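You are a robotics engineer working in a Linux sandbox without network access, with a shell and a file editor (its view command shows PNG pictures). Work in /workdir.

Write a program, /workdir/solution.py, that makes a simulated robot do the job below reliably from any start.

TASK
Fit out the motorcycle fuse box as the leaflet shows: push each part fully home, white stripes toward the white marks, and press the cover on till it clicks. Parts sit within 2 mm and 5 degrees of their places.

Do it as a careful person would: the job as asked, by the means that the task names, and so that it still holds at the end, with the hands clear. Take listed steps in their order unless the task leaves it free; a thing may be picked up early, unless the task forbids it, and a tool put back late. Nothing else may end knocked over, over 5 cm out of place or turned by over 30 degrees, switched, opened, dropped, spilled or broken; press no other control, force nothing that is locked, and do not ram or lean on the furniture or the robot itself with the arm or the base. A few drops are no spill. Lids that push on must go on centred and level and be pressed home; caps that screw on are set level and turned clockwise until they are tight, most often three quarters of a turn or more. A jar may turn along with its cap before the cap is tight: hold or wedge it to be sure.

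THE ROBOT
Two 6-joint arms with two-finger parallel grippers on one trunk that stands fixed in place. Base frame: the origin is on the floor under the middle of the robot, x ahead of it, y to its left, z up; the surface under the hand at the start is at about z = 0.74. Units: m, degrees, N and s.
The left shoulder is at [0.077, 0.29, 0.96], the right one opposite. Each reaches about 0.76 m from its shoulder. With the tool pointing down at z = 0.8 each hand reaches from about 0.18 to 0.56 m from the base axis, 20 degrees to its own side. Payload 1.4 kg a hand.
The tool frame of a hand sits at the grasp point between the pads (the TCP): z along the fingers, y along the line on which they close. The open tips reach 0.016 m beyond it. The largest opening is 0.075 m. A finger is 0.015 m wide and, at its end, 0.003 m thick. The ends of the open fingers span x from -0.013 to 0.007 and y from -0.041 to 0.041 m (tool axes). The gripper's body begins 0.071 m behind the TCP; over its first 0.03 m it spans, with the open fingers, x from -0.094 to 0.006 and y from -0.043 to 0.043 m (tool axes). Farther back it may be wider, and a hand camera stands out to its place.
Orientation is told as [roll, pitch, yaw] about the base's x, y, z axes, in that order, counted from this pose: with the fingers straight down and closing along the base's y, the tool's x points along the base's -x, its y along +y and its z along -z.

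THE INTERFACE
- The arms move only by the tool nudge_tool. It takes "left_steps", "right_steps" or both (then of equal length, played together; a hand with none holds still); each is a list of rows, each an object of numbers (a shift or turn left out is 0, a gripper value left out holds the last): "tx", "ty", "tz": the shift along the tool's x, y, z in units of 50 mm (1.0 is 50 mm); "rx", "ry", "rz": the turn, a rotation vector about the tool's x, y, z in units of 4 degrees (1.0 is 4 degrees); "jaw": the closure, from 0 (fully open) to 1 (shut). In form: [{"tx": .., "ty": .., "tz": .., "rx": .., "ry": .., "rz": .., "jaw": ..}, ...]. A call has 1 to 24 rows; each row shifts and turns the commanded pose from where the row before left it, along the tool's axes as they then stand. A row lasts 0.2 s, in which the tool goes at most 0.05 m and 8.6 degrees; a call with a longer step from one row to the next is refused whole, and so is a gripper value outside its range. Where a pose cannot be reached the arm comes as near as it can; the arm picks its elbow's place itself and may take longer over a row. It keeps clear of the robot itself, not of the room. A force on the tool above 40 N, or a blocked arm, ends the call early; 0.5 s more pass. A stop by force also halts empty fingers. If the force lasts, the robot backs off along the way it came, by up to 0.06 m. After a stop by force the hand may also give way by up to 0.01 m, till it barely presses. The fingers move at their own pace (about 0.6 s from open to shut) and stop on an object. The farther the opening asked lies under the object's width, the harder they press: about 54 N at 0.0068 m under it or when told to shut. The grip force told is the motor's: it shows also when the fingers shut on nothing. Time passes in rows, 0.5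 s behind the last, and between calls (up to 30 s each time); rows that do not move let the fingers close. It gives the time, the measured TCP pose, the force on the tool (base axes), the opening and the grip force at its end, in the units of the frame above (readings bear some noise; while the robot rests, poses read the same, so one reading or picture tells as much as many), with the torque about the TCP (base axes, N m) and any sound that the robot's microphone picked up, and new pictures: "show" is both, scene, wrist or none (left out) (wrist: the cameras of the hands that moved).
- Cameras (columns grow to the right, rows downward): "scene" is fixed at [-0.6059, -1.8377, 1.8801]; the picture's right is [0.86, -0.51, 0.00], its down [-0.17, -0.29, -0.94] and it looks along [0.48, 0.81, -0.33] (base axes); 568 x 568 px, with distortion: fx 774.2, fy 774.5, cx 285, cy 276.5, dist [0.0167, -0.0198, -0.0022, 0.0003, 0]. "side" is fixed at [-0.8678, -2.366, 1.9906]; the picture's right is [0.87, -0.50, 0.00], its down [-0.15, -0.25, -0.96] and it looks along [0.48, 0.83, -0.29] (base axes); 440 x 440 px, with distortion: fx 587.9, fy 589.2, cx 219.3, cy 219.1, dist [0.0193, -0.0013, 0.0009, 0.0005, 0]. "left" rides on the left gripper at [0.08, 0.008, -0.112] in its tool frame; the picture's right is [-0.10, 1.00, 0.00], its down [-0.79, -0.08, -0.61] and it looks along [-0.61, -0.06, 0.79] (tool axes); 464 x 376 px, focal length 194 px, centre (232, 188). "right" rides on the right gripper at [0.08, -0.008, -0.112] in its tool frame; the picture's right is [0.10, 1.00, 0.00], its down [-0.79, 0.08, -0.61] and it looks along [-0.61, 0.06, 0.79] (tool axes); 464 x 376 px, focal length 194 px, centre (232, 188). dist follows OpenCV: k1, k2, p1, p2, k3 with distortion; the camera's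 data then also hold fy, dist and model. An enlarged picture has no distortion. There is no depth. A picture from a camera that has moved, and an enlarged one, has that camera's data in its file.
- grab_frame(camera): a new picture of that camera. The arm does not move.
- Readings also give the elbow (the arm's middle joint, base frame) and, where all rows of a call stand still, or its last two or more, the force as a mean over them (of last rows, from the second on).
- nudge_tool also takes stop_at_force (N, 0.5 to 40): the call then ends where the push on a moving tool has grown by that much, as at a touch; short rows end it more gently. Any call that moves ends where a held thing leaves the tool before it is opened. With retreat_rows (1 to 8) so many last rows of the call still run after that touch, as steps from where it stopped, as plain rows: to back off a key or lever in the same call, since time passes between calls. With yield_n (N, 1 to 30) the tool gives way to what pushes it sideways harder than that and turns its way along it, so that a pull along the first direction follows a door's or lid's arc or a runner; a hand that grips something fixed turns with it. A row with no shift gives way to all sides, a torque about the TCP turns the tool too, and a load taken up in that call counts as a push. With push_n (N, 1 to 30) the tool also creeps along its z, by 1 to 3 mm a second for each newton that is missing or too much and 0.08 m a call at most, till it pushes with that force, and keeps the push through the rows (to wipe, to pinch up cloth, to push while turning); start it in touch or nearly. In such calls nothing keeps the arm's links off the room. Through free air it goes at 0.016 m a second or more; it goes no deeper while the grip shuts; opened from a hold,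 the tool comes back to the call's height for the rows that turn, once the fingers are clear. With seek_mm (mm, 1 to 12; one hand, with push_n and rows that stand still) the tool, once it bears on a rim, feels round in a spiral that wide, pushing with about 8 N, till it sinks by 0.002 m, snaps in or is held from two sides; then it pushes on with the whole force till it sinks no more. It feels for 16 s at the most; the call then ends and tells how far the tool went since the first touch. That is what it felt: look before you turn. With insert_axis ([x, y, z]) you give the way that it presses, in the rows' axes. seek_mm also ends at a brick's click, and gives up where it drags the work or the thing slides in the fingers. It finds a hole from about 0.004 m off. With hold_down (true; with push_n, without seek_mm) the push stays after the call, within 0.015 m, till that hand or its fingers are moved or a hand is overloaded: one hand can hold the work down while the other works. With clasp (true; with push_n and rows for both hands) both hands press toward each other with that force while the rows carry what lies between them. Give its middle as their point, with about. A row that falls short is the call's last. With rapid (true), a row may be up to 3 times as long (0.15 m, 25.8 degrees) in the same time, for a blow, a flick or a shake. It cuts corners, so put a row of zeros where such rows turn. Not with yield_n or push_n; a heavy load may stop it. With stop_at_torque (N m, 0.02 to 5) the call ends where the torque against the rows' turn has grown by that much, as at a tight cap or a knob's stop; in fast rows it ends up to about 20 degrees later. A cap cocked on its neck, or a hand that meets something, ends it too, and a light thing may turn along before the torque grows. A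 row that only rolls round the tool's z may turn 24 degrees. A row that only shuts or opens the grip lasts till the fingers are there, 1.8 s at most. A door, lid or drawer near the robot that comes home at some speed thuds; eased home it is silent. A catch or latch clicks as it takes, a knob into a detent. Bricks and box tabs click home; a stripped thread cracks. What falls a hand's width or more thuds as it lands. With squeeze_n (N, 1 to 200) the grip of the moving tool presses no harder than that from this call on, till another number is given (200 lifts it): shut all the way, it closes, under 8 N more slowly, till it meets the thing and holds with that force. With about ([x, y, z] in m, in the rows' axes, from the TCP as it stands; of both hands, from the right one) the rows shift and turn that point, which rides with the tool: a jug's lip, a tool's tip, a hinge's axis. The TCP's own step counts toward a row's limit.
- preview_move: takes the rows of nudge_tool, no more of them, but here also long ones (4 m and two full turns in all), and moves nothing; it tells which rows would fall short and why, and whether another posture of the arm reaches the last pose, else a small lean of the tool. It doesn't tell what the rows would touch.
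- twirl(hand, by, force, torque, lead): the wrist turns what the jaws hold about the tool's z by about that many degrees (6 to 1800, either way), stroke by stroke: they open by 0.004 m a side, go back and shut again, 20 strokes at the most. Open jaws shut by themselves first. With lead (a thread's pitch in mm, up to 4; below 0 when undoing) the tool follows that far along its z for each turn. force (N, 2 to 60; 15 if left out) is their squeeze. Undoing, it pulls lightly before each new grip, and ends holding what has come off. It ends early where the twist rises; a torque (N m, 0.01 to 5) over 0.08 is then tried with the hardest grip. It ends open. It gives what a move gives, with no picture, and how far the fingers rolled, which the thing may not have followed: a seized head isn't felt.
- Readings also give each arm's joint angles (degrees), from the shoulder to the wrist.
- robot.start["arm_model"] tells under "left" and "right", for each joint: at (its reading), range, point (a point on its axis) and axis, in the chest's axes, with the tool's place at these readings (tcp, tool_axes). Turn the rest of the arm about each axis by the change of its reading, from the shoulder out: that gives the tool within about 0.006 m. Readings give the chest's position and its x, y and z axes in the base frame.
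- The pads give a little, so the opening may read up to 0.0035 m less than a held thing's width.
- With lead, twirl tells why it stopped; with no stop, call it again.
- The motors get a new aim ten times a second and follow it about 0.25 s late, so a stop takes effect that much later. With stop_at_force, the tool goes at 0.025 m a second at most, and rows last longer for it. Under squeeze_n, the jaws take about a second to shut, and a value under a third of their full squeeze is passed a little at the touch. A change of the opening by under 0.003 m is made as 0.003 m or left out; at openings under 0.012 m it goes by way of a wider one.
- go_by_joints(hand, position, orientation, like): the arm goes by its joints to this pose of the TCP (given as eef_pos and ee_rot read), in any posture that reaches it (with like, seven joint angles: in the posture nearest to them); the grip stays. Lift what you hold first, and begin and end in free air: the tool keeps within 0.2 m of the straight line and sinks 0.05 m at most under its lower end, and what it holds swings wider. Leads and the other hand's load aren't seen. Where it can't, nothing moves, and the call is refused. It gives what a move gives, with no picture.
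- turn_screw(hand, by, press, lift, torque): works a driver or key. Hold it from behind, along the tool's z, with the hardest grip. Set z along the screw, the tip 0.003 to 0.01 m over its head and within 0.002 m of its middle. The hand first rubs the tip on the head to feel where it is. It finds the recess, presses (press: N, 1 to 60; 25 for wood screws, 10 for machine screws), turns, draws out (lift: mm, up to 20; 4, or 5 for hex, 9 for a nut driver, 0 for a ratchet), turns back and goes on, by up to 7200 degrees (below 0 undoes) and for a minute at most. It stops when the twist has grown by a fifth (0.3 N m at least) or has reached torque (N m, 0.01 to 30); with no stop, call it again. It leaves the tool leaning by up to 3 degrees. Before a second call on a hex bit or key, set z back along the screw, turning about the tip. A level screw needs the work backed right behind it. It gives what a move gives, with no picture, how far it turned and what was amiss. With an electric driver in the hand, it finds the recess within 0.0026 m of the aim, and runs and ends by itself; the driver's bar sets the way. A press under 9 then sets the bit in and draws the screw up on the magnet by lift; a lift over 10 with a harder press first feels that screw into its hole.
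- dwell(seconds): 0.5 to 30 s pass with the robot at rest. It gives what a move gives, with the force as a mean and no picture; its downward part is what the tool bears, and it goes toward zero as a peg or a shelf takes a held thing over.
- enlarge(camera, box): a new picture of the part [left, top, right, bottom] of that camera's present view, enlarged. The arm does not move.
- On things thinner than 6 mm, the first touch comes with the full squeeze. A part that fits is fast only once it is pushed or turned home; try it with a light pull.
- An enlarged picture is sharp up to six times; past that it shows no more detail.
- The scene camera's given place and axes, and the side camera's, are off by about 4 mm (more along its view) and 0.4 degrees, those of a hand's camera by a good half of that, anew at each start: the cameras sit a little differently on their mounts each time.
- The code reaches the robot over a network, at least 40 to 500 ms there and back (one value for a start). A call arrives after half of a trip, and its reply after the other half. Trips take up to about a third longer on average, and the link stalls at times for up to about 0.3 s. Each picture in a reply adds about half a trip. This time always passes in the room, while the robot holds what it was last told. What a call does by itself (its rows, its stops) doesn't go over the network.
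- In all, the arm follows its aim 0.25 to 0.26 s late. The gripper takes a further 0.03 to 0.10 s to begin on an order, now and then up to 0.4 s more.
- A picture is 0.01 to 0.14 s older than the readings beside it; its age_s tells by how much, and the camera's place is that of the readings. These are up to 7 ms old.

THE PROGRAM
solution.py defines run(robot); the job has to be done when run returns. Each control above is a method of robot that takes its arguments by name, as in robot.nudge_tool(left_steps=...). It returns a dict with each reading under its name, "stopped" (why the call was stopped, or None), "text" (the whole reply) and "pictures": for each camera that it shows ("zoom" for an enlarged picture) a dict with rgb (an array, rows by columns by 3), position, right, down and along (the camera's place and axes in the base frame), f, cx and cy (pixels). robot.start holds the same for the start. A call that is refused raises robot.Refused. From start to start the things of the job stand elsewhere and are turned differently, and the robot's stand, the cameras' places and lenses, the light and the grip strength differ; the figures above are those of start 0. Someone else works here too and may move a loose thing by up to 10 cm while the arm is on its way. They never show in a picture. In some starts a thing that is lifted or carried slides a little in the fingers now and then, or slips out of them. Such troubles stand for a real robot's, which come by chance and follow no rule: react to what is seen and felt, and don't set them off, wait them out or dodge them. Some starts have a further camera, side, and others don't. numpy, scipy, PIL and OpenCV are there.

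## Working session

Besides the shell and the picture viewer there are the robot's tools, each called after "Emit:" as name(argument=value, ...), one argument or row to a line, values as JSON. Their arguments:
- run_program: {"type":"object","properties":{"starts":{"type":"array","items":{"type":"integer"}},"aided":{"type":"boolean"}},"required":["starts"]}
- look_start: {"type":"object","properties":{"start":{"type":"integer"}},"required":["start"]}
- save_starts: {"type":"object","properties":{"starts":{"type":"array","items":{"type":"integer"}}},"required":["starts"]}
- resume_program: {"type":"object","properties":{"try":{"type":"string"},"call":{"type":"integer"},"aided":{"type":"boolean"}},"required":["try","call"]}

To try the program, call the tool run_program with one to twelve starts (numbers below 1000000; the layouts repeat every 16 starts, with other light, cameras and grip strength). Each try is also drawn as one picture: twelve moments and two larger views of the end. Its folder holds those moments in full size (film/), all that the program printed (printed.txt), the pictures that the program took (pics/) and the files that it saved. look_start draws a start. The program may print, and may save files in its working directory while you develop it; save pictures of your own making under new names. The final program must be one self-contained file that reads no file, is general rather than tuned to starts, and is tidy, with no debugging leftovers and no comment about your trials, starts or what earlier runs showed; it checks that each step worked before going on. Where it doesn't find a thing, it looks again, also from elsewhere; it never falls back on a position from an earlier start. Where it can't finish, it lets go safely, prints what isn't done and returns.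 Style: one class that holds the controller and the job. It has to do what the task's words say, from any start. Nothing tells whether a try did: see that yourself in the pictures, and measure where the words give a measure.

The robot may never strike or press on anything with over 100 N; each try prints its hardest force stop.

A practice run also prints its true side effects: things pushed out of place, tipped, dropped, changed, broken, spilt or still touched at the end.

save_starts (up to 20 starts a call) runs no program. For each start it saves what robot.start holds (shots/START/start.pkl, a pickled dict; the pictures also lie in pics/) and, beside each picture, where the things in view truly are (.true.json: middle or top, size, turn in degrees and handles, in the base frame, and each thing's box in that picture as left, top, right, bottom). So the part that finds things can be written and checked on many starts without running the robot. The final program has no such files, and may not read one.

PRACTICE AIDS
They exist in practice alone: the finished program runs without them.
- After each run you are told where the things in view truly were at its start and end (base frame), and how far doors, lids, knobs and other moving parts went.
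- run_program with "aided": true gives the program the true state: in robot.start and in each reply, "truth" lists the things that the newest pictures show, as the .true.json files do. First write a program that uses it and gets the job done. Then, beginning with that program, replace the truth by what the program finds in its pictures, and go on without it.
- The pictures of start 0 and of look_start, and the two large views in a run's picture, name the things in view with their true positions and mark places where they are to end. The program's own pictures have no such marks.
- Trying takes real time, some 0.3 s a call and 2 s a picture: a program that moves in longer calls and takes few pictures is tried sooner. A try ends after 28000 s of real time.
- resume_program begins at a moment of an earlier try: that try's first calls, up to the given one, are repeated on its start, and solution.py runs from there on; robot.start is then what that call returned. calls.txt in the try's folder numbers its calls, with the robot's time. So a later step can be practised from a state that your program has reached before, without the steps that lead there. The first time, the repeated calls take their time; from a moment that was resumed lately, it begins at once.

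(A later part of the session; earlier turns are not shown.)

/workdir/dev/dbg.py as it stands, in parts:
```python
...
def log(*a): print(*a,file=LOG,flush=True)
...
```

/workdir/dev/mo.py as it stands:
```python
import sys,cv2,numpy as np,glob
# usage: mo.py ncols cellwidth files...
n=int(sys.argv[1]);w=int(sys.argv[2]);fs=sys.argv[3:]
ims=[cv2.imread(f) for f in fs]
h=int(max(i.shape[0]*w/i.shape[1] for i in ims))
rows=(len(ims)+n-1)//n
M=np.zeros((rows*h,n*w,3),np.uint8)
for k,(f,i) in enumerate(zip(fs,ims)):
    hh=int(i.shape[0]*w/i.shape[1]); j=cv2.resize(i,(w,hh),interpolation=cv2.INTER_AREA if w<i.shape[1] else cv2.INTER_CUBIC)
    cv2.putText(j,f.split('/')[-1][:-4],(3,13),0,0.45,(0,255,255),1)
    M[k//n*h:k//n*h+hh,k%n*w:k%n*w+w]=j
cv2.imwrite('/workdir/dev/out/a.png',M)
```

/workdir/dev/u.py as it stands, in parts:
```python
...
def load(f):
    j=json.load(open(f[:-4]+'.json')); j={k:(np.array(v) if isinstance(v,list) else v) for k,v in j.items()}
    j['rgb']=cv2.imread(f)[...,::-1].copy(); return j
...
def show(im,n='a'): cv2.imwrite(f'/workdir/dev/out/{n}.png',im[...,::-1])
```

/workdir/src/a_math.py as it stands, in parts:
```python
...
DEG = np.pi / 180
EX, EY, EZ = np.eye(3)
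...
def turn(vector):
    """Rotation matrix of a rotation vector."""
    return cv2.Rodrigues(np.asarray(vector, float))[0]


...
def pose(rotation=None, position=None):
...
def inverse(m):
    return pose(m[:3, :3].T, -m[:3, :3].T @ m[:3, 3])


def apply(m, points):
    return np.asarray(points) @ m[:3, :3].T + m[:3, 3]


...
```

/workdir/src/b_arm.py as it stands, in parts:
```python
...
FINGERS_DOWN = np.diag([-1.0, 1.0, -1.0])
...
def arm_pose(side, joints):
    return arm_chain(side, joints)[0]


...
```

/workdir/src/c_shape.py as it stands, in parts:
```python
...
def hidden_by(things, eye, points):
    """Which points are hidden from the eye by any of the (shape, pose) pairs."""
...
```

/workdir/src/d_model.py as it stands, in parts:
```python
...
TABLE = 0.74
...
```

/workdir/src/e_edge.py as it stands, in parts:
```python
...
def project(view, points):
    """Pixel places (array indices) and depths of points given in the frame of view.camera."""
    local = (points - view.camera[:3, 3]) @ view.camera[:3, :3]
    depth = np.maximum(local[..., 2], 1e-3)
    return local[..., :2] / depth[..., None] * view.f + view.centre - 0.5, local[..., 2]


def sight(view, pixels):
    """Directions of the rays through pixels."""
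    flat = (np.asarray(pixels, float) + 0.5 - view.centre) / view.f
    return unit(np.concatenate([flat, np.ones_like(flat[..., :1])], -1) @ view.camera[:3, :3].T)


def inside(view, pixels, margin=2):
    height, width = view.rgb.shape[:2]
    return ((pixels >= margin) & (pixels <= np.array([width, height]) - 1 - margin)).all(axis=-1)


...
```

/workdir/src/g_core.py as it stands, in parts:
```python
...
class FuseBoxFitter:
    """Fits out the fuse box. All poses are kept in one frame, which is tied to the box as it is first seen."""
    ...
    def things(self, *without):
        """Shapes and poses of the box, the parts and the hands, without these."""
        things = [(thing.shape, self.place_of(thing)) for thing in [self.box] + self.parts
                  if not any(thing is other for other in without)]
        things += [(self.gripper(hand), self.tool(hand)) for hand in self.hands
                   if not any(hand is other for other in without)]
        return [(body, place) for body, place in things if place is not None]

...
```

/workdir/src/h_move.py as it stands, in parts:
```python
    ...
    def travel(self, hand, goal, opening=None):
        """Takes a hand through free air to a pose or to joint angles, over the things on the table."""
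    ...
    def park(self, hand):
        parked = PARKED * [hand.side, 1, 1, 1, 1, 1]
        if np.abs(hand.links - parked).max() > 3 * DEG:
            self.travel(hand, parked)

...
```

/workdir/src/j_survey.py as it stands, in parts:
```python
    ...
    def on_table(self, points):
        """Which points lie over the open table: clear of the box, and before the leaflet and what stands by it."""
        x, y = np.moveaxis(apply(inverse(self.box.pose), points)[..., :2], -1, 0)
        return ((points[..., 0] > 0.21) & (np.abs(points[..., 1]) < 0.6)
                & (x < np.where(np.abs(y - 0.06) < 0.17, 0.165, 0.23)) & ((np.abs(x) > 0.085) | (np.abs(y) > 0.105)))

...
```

Emit:
run_program(
  starts=[33,40,42,45,47,34],
  aided=true,
)

```text
start 33: the program ran to its end; ended at 166 s after 113 calls; force stops 0; side effects: none; picture: runs/026_start33/film.png
truly, at the start (base frame, m): red blade fuse middle [0.494, 0.194, 0.742], turned -45.0 degrees; green blade fuse middle [0.436, 0.206, 0.742], turned 146.0 degrees; blue blade fuse middle [0.435, 0.034, 0.742], turned -157.0 degrees; orange blade fuse middle [0.393, 0.008, 0.742], turned -108.0 degrees; yellow blade fuse middle [0.326, 0.086, 0.742], turned -91.0 degrees; purple blade fuse middle [0.588, 0.494, 0.742], turned -82.0 degrees; black relay middle [0.686, -0.206, 0.754], turned 66.0 degrees; black relay middle [0.689, 0.013, 0.754], turned -58.0 degrees; black relay middle [0.376, -0.327, 0.754], turned -136.0 degrees; flasher can middle [0.32, 0.161, 0.755], turned -173.0 degrees; ignition module middle [0.59, -0.25, 0.772], turned -90.0 degrees; brown diode middle [0.38, 0.358, 0.746], turned -161.0 degrees; clear fuse cover middle [0.356, -0.097, 0.752], turned -126.0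 degrees; relay holder middle [0.545, -0.25, 0.748], turned -90.0 degrees; fuse holder middle [0.535, 0.31, 0.748], turned -90.0 degrees
truly, at the end (base frame, m): red blade fuse middle [0.494, 0.194, 0.742], turned -45.0 degrees; green blade fuse middle [0.436, 0.206, 0.742], turned 146.0 degrees; orange blade fuse middle [0.393, 0.008, 0.742], turned -108.0 degrees; yellow blade fuse middle [0.326, 0.086, 0.742], turned -91.0 degrees; purple blade fuse middle [0.588, 0.494, 0.742], turned -82.0 degrees; black relay middle [0.686, -0.206, 0.754], turned 66.0 degrees; black relay middle [0.689, 0.013, 0.754], turned -58.0 degrees; black relay middle [0.376, -0.327, 0.754], turned -136.0 degrees; flasher can middle [0.32, 0.161, 0.755], turned -173.0 degrees; ignition module middle [0.59, -0.25, 0.772], turned -90.0 degrees; brown diode middle [0.38, 0.358, 0.746], turned -161.0 degrees; clear fuse cover middle [0.356, -0.097, 0.752], turned -126.0 degrees; fuse holder middle [0.535, 0.31, 0.748], turned -90.0 degrees; relay holder middle [0.545, -0.25, 0.748], turned -90.0 degrees
14

start 40: the program ran to its end; ended at 180 s after 111 calls; force stops 0; side effects: none; picture: runs/026_start40/film.png
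truly, at the start (base frame, m): red blade fuse middle [0.409, 0.067, 0.742], turned -39.0 degrees; green blade fuse middle [0.417, 0.324, 0.742], turned 110.0 degrees; blue blade fuse middle [0.453, 0.121, 0.742], turned -90.0 degrees; orange blade fuse middle [0.415, 0.008, 0.742], turned -92.0 degrees; yellow blade fuse middle [0.411, 0.152, 0.742], turned 65.0 degrees; purple blade fuse middle [0.494, 0.072, 0.742], turned 108.0 degrees; black relay middle [0.57, -0.219, 0.754], turned 179.0 degrees; black relay middle [0.673, -0.324, 0.754], turned -57.0 degrees; black relay middle [0.297, -0.166, 0.754], turned 151.0 degrees; flasher can middle [0.353, 0.18, 0.755], turned -24.0 degrees; ignition module middle [0.445, -0.205, 0.754], turned -9.0 degrees; brown diode middle [0.686, -0.091, 0.746], turned -84.0 degrees; clear fuse cover middle [0.345, -0.086, 0.752], turned 174.0 degrees; fuse holder middle [0.535, 0.21, 0.748], turned -90.0 degrees; relay holder middle [0.545, -0.35, 0.748], turned -90.0 degrees
truly, at the end (base frame, m): red blade fuse middle [0.409, 0.067, 0.742], turned -39.0 degrees; green blade fuse middle [0.417, 0.324, 0.742], turned 110.0 degrees; blue blade fuse middle [0.453, 0.121, 0.742], turned -90.0 degrees; orange blade fuse middle [0.415, 0.008, 0.742], turned -92.0 degrees; yellow blade fuse middle [0.411, 0.152, 0.742], turned 65.0 degrees; purple blade fuse middle [0.494, 0.072, 0.742], turned 108.0 degrees; black relay middle [0.57, -0.219, 0.754], turned 179.0 degrees; black relay middle [0.673, -0.324, 0.754], turned -57.0 degrees; black relay middle [0.297, -0.166, 0.754], turned 151.0 degrees; flasher can middle [0.353, 0.18, 0.755], turned -24.0 degrees; ignition module middle [0.445, -0.205, 0.754], turned -9.0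 degrees; brown diode middle [0.686, -0.091, 0.746], turned -84.0 degrees; clear fuse cover middle [0.345, -0.086, 0.752], turned 174.0 degrees; fuse holder middle [0.535, 0.21, 0.748], turned -90.0 degrees; relay holder middle [0.545, -0.35, 0.748], turned -90.0 degrees
14

start 42: the program ran to its end; ended at 153 s after 104 calls; force stops 0; side effects: none; picture: runs/026_start42/film.png
truly, at the start (base frame, m): red blade fuse middle [0.358, 0.131, 0.742], turned -10.0 degrees; green blade fuse middle [0.463, 0.211, 0.742], turned -52.0 degrees; blue blade fuse middle [0.355, 0.077, 0.742], turned 153.0 degrees; orange blade fuse middle [0.57, 0.218, 0.742], turned -165.0 degrees; yellow blade fuse middle [0.562, 0.259, 0.742], turned -133.0 degrees; black relay middle [0.39, -0.327, 0.754], turned -41.0 degrees; black relay middle [0.665, -0.436, 0.754], turned 8.0 degrees; black relay middle [0.521, -0.332, 0.754], turned -158.0 degrees; flasher can middle [0.353, -0.056, 0.755], turned 30.0 degrees; ignition module middle [0.34, -0.507, 0.752], turned 102.0 degrees; brown diode middle [0.701, 0.114, 0.746], turned 175.0 degrees; clear fuse cover middle [0.324, -0.236, 0.752], turned -4.0 degrees; relay holder middle [0.545, -0.45, 0.748], turned -90.0 degrees
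truly, at the end (base frame, m): red blade fuse middle [0.358, 0.131, 0.742], turned -10.0 degrees; green blade fuse middle [0.463, 0.211, 0.742], turned -52.0 degrees; blue blade fuse middle [0.355, 0.077, 0.742], turned 153.0 degrees; black relay middle [0.39, -0.327, 0.754], turned -41.0 degrees; black relay middle [0.665, -0.436, 0.754], turned 8.0 degrees; black relay middle [0.521, -0.332, 0.754], turned -158.0 degrees; flasher can middle [0.353, -0.056, 0.755], turned 30.0 degrees; ignition module middle [0.34, -0.507, 0.752], turned 102.0 degrees; brown diode middle [0.701, 0.114, 0.746], turned 175.0 degrees; clear fuse cover middle [0.324, -0.236, 0.752], turned -4.0 degrees; fuse holder middle [0.535, 0.11, 0.748], turned -90.0 degrees; relay holder middle [0.545, -0.45, 0.748], turned -90.0 degrees
14

start 45: the program ran to its end; ended at 177 s after 106 calls; force stops 0; side effects: none; picture: runs/026_start45/film.png
truly, at the start (base frame, m): red blade fuse middle [0.355, 0.164, 0.742], turned 51.0 degrees; green blade fuse middle [0.357, 0.286, 0.742], turned -112.0 degrees; blue blade fuse middle [0.492, 0.196, 0.742], turned 143.0 degrees; orange blade fuse middle [0.333, 0.077, 0.742], turned 79.0 degrees; yellow blade fuse middle [0.41, 0.168, 0.742], turned 104.0 degrees; black relay middle [0.385, -0.06, 0.754], turned -78.0 degrees; black relay middle [0.764, -0.064, 0.754], turned 29.0 degrees; black relay middle [0.479, -0.404, 0.754], turned -23.0 degrees; flasher can middle [0.585, 0.21, 0.755], turned -134.0 degrees; ignition module middle [0.616, -0.432, 0.752], turned 49.0 degrees; brown diode middle [0.412, 0.074, 0.746], turned 29.0 degrees; clear fuse cover middle [0.304, -0.169, 0.752], turned 70.0 degrees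; fuse holder middle [0.535, 0.31, 0.748], turned -90.0 degrees; relay holder middle [0.545, -0.25, 0.748], turned -90.0 degrees
truly, at the end (base frame, m): red blade fuse middle [0.355, 0.164, 0.742], turned 51.0 degrees; green blade fuse middle [0.357, 0.286, 0.742], turned -112.0 degrees; blue blade fuse middle [0.492, 0.196, 0.742], turned 143.0 degrees; orange blade fuse middle [0.333, 0.077, 0.742], turned 79.0 degrees; yellow blade fuse middle [0.41, 0.168, 0.742], turned 104.0 degrees; purple blade fuse middle [0.668, -0.038, 0.742], turned -161.0 degrees; black relay middle [0.385, -0.06, 0.754], turned -78.0 degrees; black relay middle [0.764, -0.064, 0.754], turned 29.0 degrees; black relay middle [0.479, -0.404, 0.754], turned -23.0 degrees; flasher can middle [0.585, 0.21, 0.755], turned -134.0 degrees; ignition module middle [0.616, -0.432, 0.752], turned 49.0 degrees; brown diode middle [0.412, 0.074, 0.746], turned 29.0 degrees; clear fuse cover middle [0.304, -0.169, 0.752], turned 70.0 degrees; relay holder middle [0.545, -0.25, 0.748], turned -90.0 degrees; parts box middle [0.86, -0.33, 0.79], turned -80.0 degrees; spray can middle [0.88, -0.47, 0.853], turned -100.0 degrees
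14

start 47: the program ran to its end; ended at 215 s after 110 calls; force stops 0; side effects: none; picture: runs/026_start47/film.png
truly, at the start (base frame, m): red blade fuse middle [0.479, 0.109, 0.742], turned 77.0 degrees; green blade fuse middle [0.549, 0.401, 0.742], turned -120.0 degrees; orange blade fuse middle [0.628, 0.15, 0.742], turned -136.0 degrees; yellow blade fuse middle [0.471, 0.26, 0.742], turned 7.0 degrees; purple blade fuse middle [0.482, 0.067, 0.742], turned 11.0 degrees; black relay middle [0.435, -0.116, 0.754], turned 176.0 degrees; black relay middle [0.743, -0.382, 0.754], turned -160.0 degrees; black relay middle [0.756, -0.317, 0.754], turned 168.0 degrees; flasher can middle [0.361, 0.144, 0.755], turned -162.0 degrees; ignition module middle [0.715, -0.227, 0.752], turned 8.0 degrees; brown diode middle [0.336, 0.265, 0.746], turned 13.0 degrees; clear fuse cover middle [0.385, -0.014, 0.752], turned 24.0 degrees; fuse holder middle [0.585, 0.26, 0.748], turned -90.0 degrees; relay holder middle [0.595, -0.3, 0.748], turned -90.0 degrees
truly, at the end (base frame, m): red blade fuse middle [0.479, 0.109, 0.742], turned 77.0 degrees; green blade fuse middle [0.549, 0.401, 0.742], turned -120.0 degrees; orange blade fuse middle [0.628, 0.15, 0.742], turned -136.0 degrees; purple blade fuse middle [0.398, 0.097, 0.742], turned 15.0 degrees; black relay middle [0.435, -0.116, 0.754], turned 176.0 degrees; black relay middle [0.743, -0.382, 0.754], turned -160.0 degrees; black relay middle [0.756, -0.317, 0.754], turned 168.0 degrees; flasher can middle [0.361, 0.144, 0.755], turned -162.0 degrees; ignition module middle [0.715, -0.227, 0.752], turned 8.0 degrees; brown diode middle [0.336, 0.265, 0.746], turned 13.0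 degrees; clear fuse cover middle [0.385, -0.014, 0.752], turned 24.0 degrees; relay holder middle [0.595, -0.3, 0.748], turned -90.0 degrees; parts box middle [0.91, -0.38, 0.79], turned -80.0 degrees; spray can middle [0.93, -0.52, 0.853], turned -100.0 degrees; leaflet middle [0.864, 0.131, 0.873], turned -98.0 degrees; fuse holder middle [0.585, 0.26, 0.748], turned -90.0 degrees
14

start 34: the program ran to its end; ended at 178 s after 117 calls; force stops 0; side effects: none; picture: runs/026_start34/film.png
truly, at the start (base frame, m): red blade fuse middle [0.442, 0.268, 0.742], turned -10.0 degrees; green blade fuse middle [0.408, 0.051, 0.742], turned -174.0 degrees; blue blade fuse middle [0.465, 0.16, 0.742], turned 180.0 degrees; orange blade fuse middle [0.638, 0.343, 0.742], turned -160.0 degrees; purple blade fuse middle [0.458, -0.159, 0.742], turned 179.0 degrees; black relay middle [0.488, -0.462, 0.754], turned -63.0 degrees; black relay middle [0.566, -0.23, 0.754], turned 162.0 degrees; black relay middle [0.492, -0.522, 0.754], turned 133.0 degrees; flasher can middle [0.358, 0.14, 0.755], turned -78.0 degrees; ignition module middle [0.737, -0.292, 0.752], turned -22.0 degrees; brown diode middle [0.464, 0.211, 0.746], turned -116.0 degrees; clear fuse cover middle [0.384, -0.153, 0.752], turned 93.0 degrees; relay holder middle [0.595, -0.35, 0.748], turned -90.0 degrees
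truly, at the end (base frame, m): red blade fuse middle [0.442, 0.268, 0.742], turned -10.0 degrees; green blade fuse middle [0.408, 0.051, 0.742], turned -174.0 degrees; blue blade fuse middle [0.465, 0.16, 0.742], turned 180.0 degrees; orange blade fuse middle [0.638, 0.343, 0.742], turned -160.0 degrees; yellow blade fuse middle [0.706, 0.176, 0.742], turned -38.0 degrees; purple blade fuse middle [0.458, -0.159, 0.742], turned 179.0 degrees; black relay middle [0.488, -0.462, 0.754], turned -63.0 degrees; black relay middle [0.566, -0.23, 0.754], turned 162.0 degrees; black relay middle [0.492, -0.522, 0.754], turned 133.0 degrees; flasher can middle [0.358, 0.14, 0.755], turned -78.0 degrees; ignition module middle [0.737, -0.292, 0.752], turned -22.0 degrees; brown diode middle [0.464, 0.211, 0.746], turned -116.0 degrees; clear fuse cover middle [0.384, -0.153, 0.752], turned 93.0 degrees; relay holder middle [0.595, -0.35, 0.748], turned -90.0 degrees; parts box middle [0.91, -0.43, 0.79], turned -80.0 degrees; leaflet middle [0.86, 0.108, 0.873], turned -95.0 degrees
14
```

```bash
cd /workdir; cat > dev/t31.py <<'E'
from mock import *
ims=[]
for s,pt in ((45,(0.764,-0.064)),(47,(0.74,-0.32)),(42,(0.749,0.174)),(40,(0.686,-0.091)),(33,(0.689,0.013)),(34,(0.706,0.176))):
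    d=pickle.load(open('runs/026_start%d/set.pkl'%s,'rb')); p=apply(d['W'],(*pt,0.745)); b=[]
    for v in d['views']:
        v=Record(**v); px,z=project(v,p); b.append((np.linalg.norm(px-(232,170))+(z<0)*999,v))
    ims.append(min(b,key=lambda x:x[0])[1].rgb)
show(np.vstack([np.hstack(ims[i:i+3]) for i in range(0,6,3)]))
E
python3 dev/t31.py
```

```text
(no output)
```

View /workdir/dev/out/a.png

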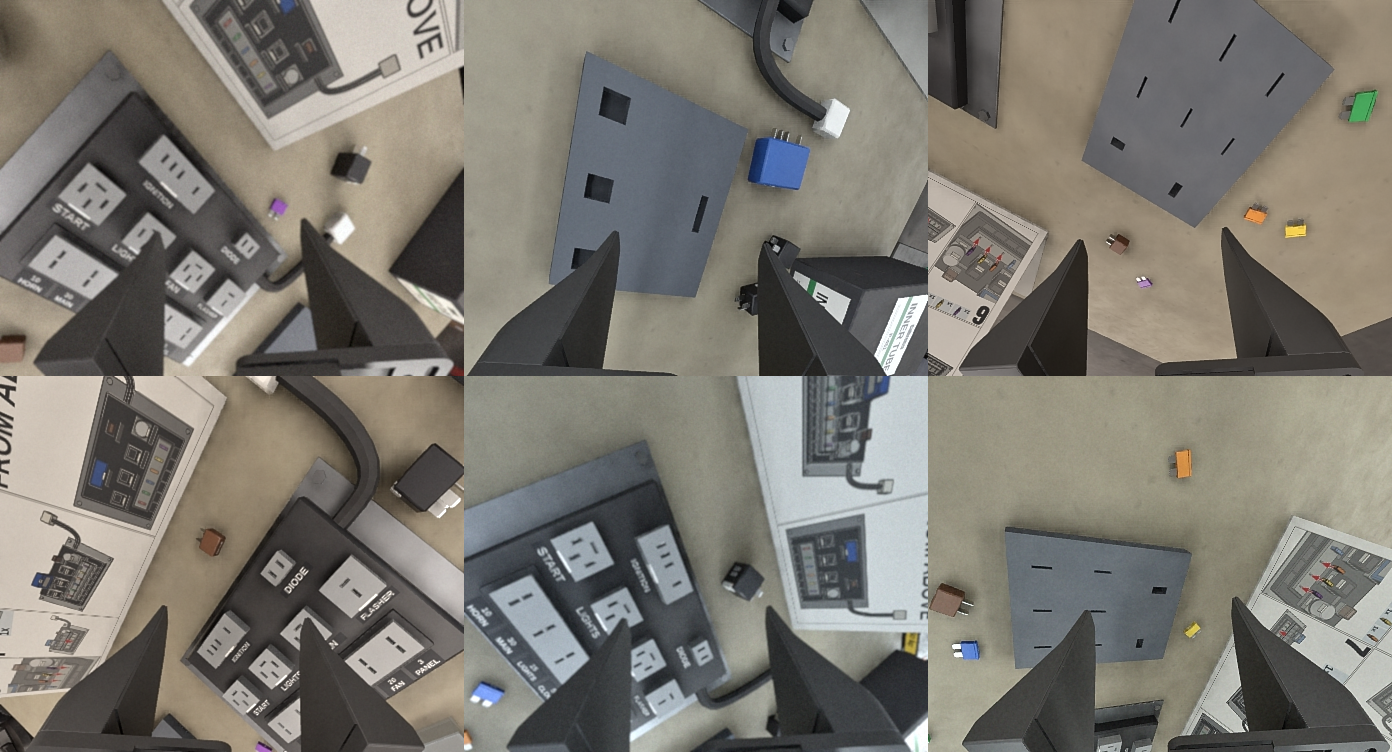

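```bash
cd /workdir; python3 - <<'E'
import json,glob,pickle,numpy as np
LAY=pickle.load(open('dev/out/layouts.pkl','rb'))
seen=set()
def box(k):
    H=[t for t in LAY[k] if 'fuse holder' in t['name']]; return np.array(H[0]['centre'][:2])+[0.017,-0.28]
for f in sorted(glob.glob('runs/00[78]_*/set.pkl')):
    d=pickle.load(open(f,'rb')); k=int(f.split('start')[1].split('/')[0])%16
    for t in d['truth']:
        if any(n in t['name'] for n in ('leaf','parts box','spray')) and (t['name'],k) not in seen:
            seen.add((t['name'],k)); print(k,t['name'],(np.array(t['centre'][:2])-box(k)).round(3),t['centre'][2],t['size'],t['yaw'],t.get('tilt'),t.get('foot_top_z'))
print(set(t['name'] for f in glob.glob('runs/00[78]_*/set.pkl') for t in pickle.load(open(f,'rb'))['truth']))
E
python3 dev/mo.py 2 700 runs/026_start45/film/*11* runs/026_start40/film/*11* 2>&1 | tail -1; ls runs/026_start45/film
```

```text
{'purple blade fuse', 'brown diode', 'ignition module', 'blue blade fuse', 'orange blade fuse', 'fuse holder', 'yellow blade fuse', 'black relay', 'red blade fuse', 'flasher can', 'relay holder', 'clear fuse cover', 'green blade fuse'}
00_0s.png
01_14s.png
02_28s.png
03_42s.png
04_60s.png
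05_72s.png
06_94s.png
07_108s.png
08_123s.png
09_140s.png
10_158s.png
11_177s.png
```

```bash
cd /workdir; grep -h -A12 '"leaflet"\|"parts box"' shots/*/pics/*.true.json 2>/dev/null | tr -d ' \n' | cut -c1-600; echo; python3 dev/mo.py 3 600 runs/026_start45/film/00* runs/026_start40/film/00* runs/026_start34/film/00*
```

```text
(no output)
```

View /workdir/dev/out/a.png

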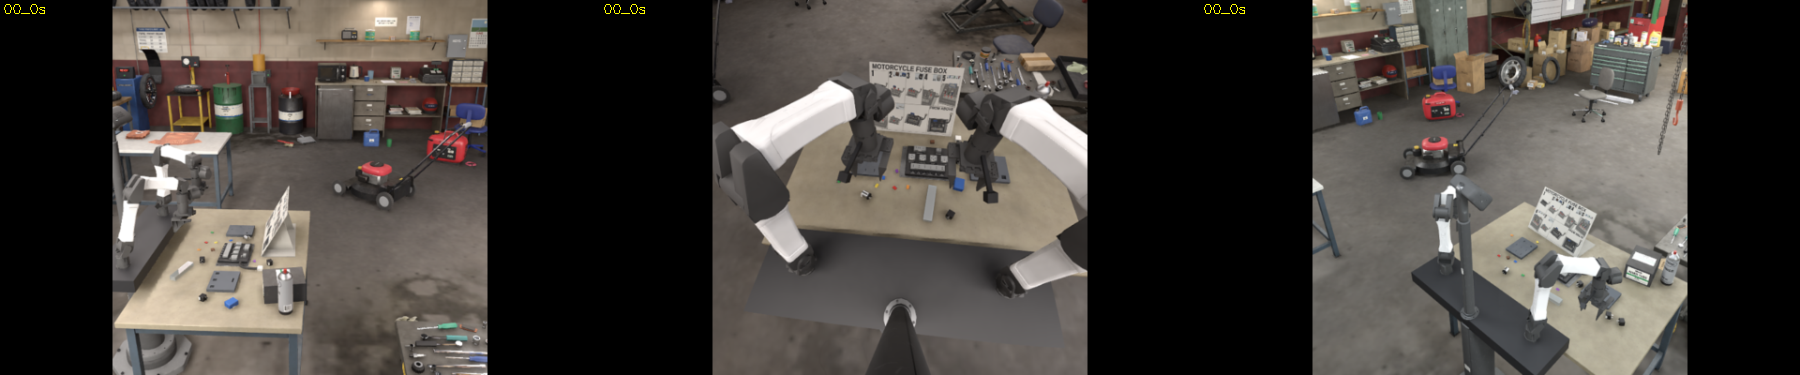

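```bash
cd /workdir; cat > dev/e17.py <<'E'
def run(robot):
    c=FuseBoxFitter(robot); h=c.hands[0]
    for k in c.hands: c.park(k)
    c.travel(h,pose(turn(-50*DEG*EY)@FINGERS_DOWN,(0.42,0.12,1.0)))
    r=robot.grab_frame(camera='left')
    for t in r['truth']:
        if any(n in t['name'] for n in ('leaf','parts','spray')): print(t)
E
./mk dev/e17.py
```

```text
(no output)
```

Emit:
run_program(
  starts=[45],
  aided=true,
)

```text
start 45: the program ran to its end; ended at 12 s after 7 calls; force stops 0; side effects: none; picture: runs/027_start45/film.png
truly, at the start (base frame, m): red blade fuse middle [0.355, 0.164, 0.742], turned 51.0 degrees; green blade fuse middle [0.357, 0.286, 0.742], turned -112.0 degrees; blue blade fuse middle [0.492, 0.196, 0.742], turned 143.0 degrees; orange blade fuse middle [0.333, 0.077, 0.742], turned 79.0 degrees; yellow blade fuse middle [0.41, 0.168, 0.742], turned 104.0 degrees; black relay middle [0.385, -0.06, 0.754], turned -78.0 degrees; black relay middle [0.764, -0.064, 0.754], turned 29.0 degrees; black relay middle [0.479, -0.404, 0.754], turned -23.0 degrees; flasher can middle [0.585, 0.21, 0.755], turned -134.0 degrees; ignition module middle [0.616, -0.432, 0.752], turned 49.0 degrees; brown diode middle [0.412, 0.074, 0.746], turned 29.0 degrees; clear fuse cover middle [0.304, -0.169, 0.752], turned 70.0 degrees; fuse holder middle [0.535, 0.31, 0.748], turned -90.0 degrees; relay holder middle [0.545, -0.25, 0.748], turned -90.0 degrees
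truly, at the end (base frame, m): purple blade fuse middle [0.668, -0.038, 0.742], turned -161.0 degrees; black relay middle [0.385, -0.06, 0.754], turned -78.0 degrees; black relay middle [0.764, -0.064, 0.754], turned 29.0 degrees; black relay middle [0.479, -0.404, 0.754], turned -23.0 degrees; flasher can middle [0.585, 0.21, 0.755], turned -134.0 degrees; ignition module middle [0.616, -0.432, 0.752], turned 49.0 degrees; brown diode middle [0.412, 0.074, 0.746], turned 29.0 degrees; clear fuse cover middle [0.304, -0.169, 0.752], turned 70.0 degrees; fuse holder middle [0.535, 0.31, 0.748], turned -90.0 degrees; relay holder middle [0.545, -0.25, 0.748], turned -90.0 degrees; leaflet middle [0.787, 0.227, 0.873], turned -87.0 degrees
{'name': 'leaflet', 'centre': [0.787, 0.227, 0.873], 'size': [0.42, 0.193, 0.265], 'yaw': -87.0, 'tilt': 0, 'foot_top_z': [0.74, 1.005]}
```

```bash
cd /workdir; cat > dev/sv.py <<'E'
from mock import *
def sets():
    for f in ['runs/025_start36/set.pkl']+sorted(glob.glob('runs/026_*/set.pkl')):
        d=pickle.load(open(f,'rb')); d['name']=f[14:16]; yield d
def setup(d,v,c=None):
    if c is None: c=FuseBoxFitter(Fake); c.box.pose=d['box']
    for h,(s,T,o) in zip(c.hands,v['hands']): h.base=T@inverse(arm_pose(s,h.links)); c.reading[h.name+'_grip_width']=o
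    return c,Record(rgb=v['rgb'].astype(np.float32),f=v['f'],centre=v['centre'],camera=v['camera'],blockers=[],cache={})
E
cat > dev/t32.py <<'E'
from sv import *
import collections
F=collections.defaultdict(list)
for d in sets():
    for v in d['views'][:14]:
        c,view=setup(d,v); eye=view.camera[:3,3]
        g=np.stack(np.meshgrid(np.arange(0,464,4),np.arange(0,376,4)),-1).reshape(-1,2); ray=sight(view,g); P=eye+ray*((TABLE-eye[2])/np.minimum(ray[:,2],-0.05))[:,None]
        ok=c.on_table(P)&~hidden_by(c.things(),eye,P); im=cv2.GaussianBlur(view.rgb,(0,0),1); col=im[g[ok,1],g[ok,0]]
        warm=(col[:,0]-col[:,2])/col.sum(1); 
        tab=np.median(col[warm>=np.percentile(warm,50)],axis=0)
        def feat(x): l=np.log((x+6)/(tab+6)); return np.r_[l[0]-l[1],l[2]-l[1],l.mean()]
        F['tab'].append(np.r_[np.log(tab[0]/tab[1]),np.log(tab[2]/tab[1]),np.log(tab.mean())])
        for x in col[::200]: F['any'].append(feat(x))
        items=[(p.kind[0]+p.paint,apply(M,p.middle)) for p,M in zip(c.parts,d['poses']) if M is not None]+[('slate',apply(H,(0.02,0.03,0.008))) for H in d['holders']]
        for n,p in items:
            px,z=project(view,p)
            if z>0 and inside(view,px,8) and not hidden_by(c.things(),eye,p[None])[0]:
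                u,w=px.round().astype(int); win=im[w-3:w+4,u-3:u+4].reshape(-1,3); fs=np.array([feat(x) for x in win]); k=np.argsort(np.linalg.norm(fs[:,:2],axis=1))[-12] if n[0] in 'fd' else 24; F[n].append(fs[k])
for n,f in F.items(): f=np.array(f); print(n.ljust(8),len(f),*[np.percentile(f[:,k],[8,50,92]).round(2) for k in range(3)])
E
python3 dev/t32.py
```

```text
tab      98 [0.   0.06 0.1 ] [-0.17 -0.14 -0.11] [4.76 4.91 5.08]
any      3189 [-0.08 -0.    0.01] [-0.01  0.01  0.18] [-0.27  0.01  0.11]
rblack   51 [-0.07 -0.05 -0.03] [0.13 0.15 0.18] [-0.98 -0.76 -0.51]
fred     21 [0.58 1.03 1.11] [0.01 0.04 0.11] [-0.53 -0.48 -0.13]
fgreen   23 [-0.89 -0.84 -0.76] [-0.42 -0.39 -0.36] [-0.32 -0.25 -0.17]
forange  22 [0.21 0.33 0.34] [-0.54 -0.49 -0.08] [-0.09  0.    0.34]
cclear   17 [-0.08 -0.07 -0.07] [0.12 0.12 0.13] [-0.03  0.02  0.07]
dbrown   17 [0.16 0.24 0.27] [-0.13 -0.09  0.01] [-0.53 -0.44 -0.24]
fyellow  18 [0.04 0.06 0.07] [-0.77 -0.75 -0.55] [0.07 0.15 0.19]
slate    29 [-0.1  -0.09 -0.08] [0.17 0.18 0.2 ] [-0.36 -0.24 -0.13]
fcan     15 [-0.07 -0.06 -0.06] [0.13 0.14 0.15] [-0.29  0.08  0.55]
fblue    13 [-0.66 -0.63 -0.35] [0.57 0.69 0.73] [-0.29 -0.23  0.04]
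fpurple  24 [0.   0.41 0.47] [0.01 0.8  0.87] [-0.17 -0.08  0.15]
mblue    15 [-0.52 -0.43 -0.3 ] [0.51 0.6  0.62] [-0.27 -0.19  0.03]
```

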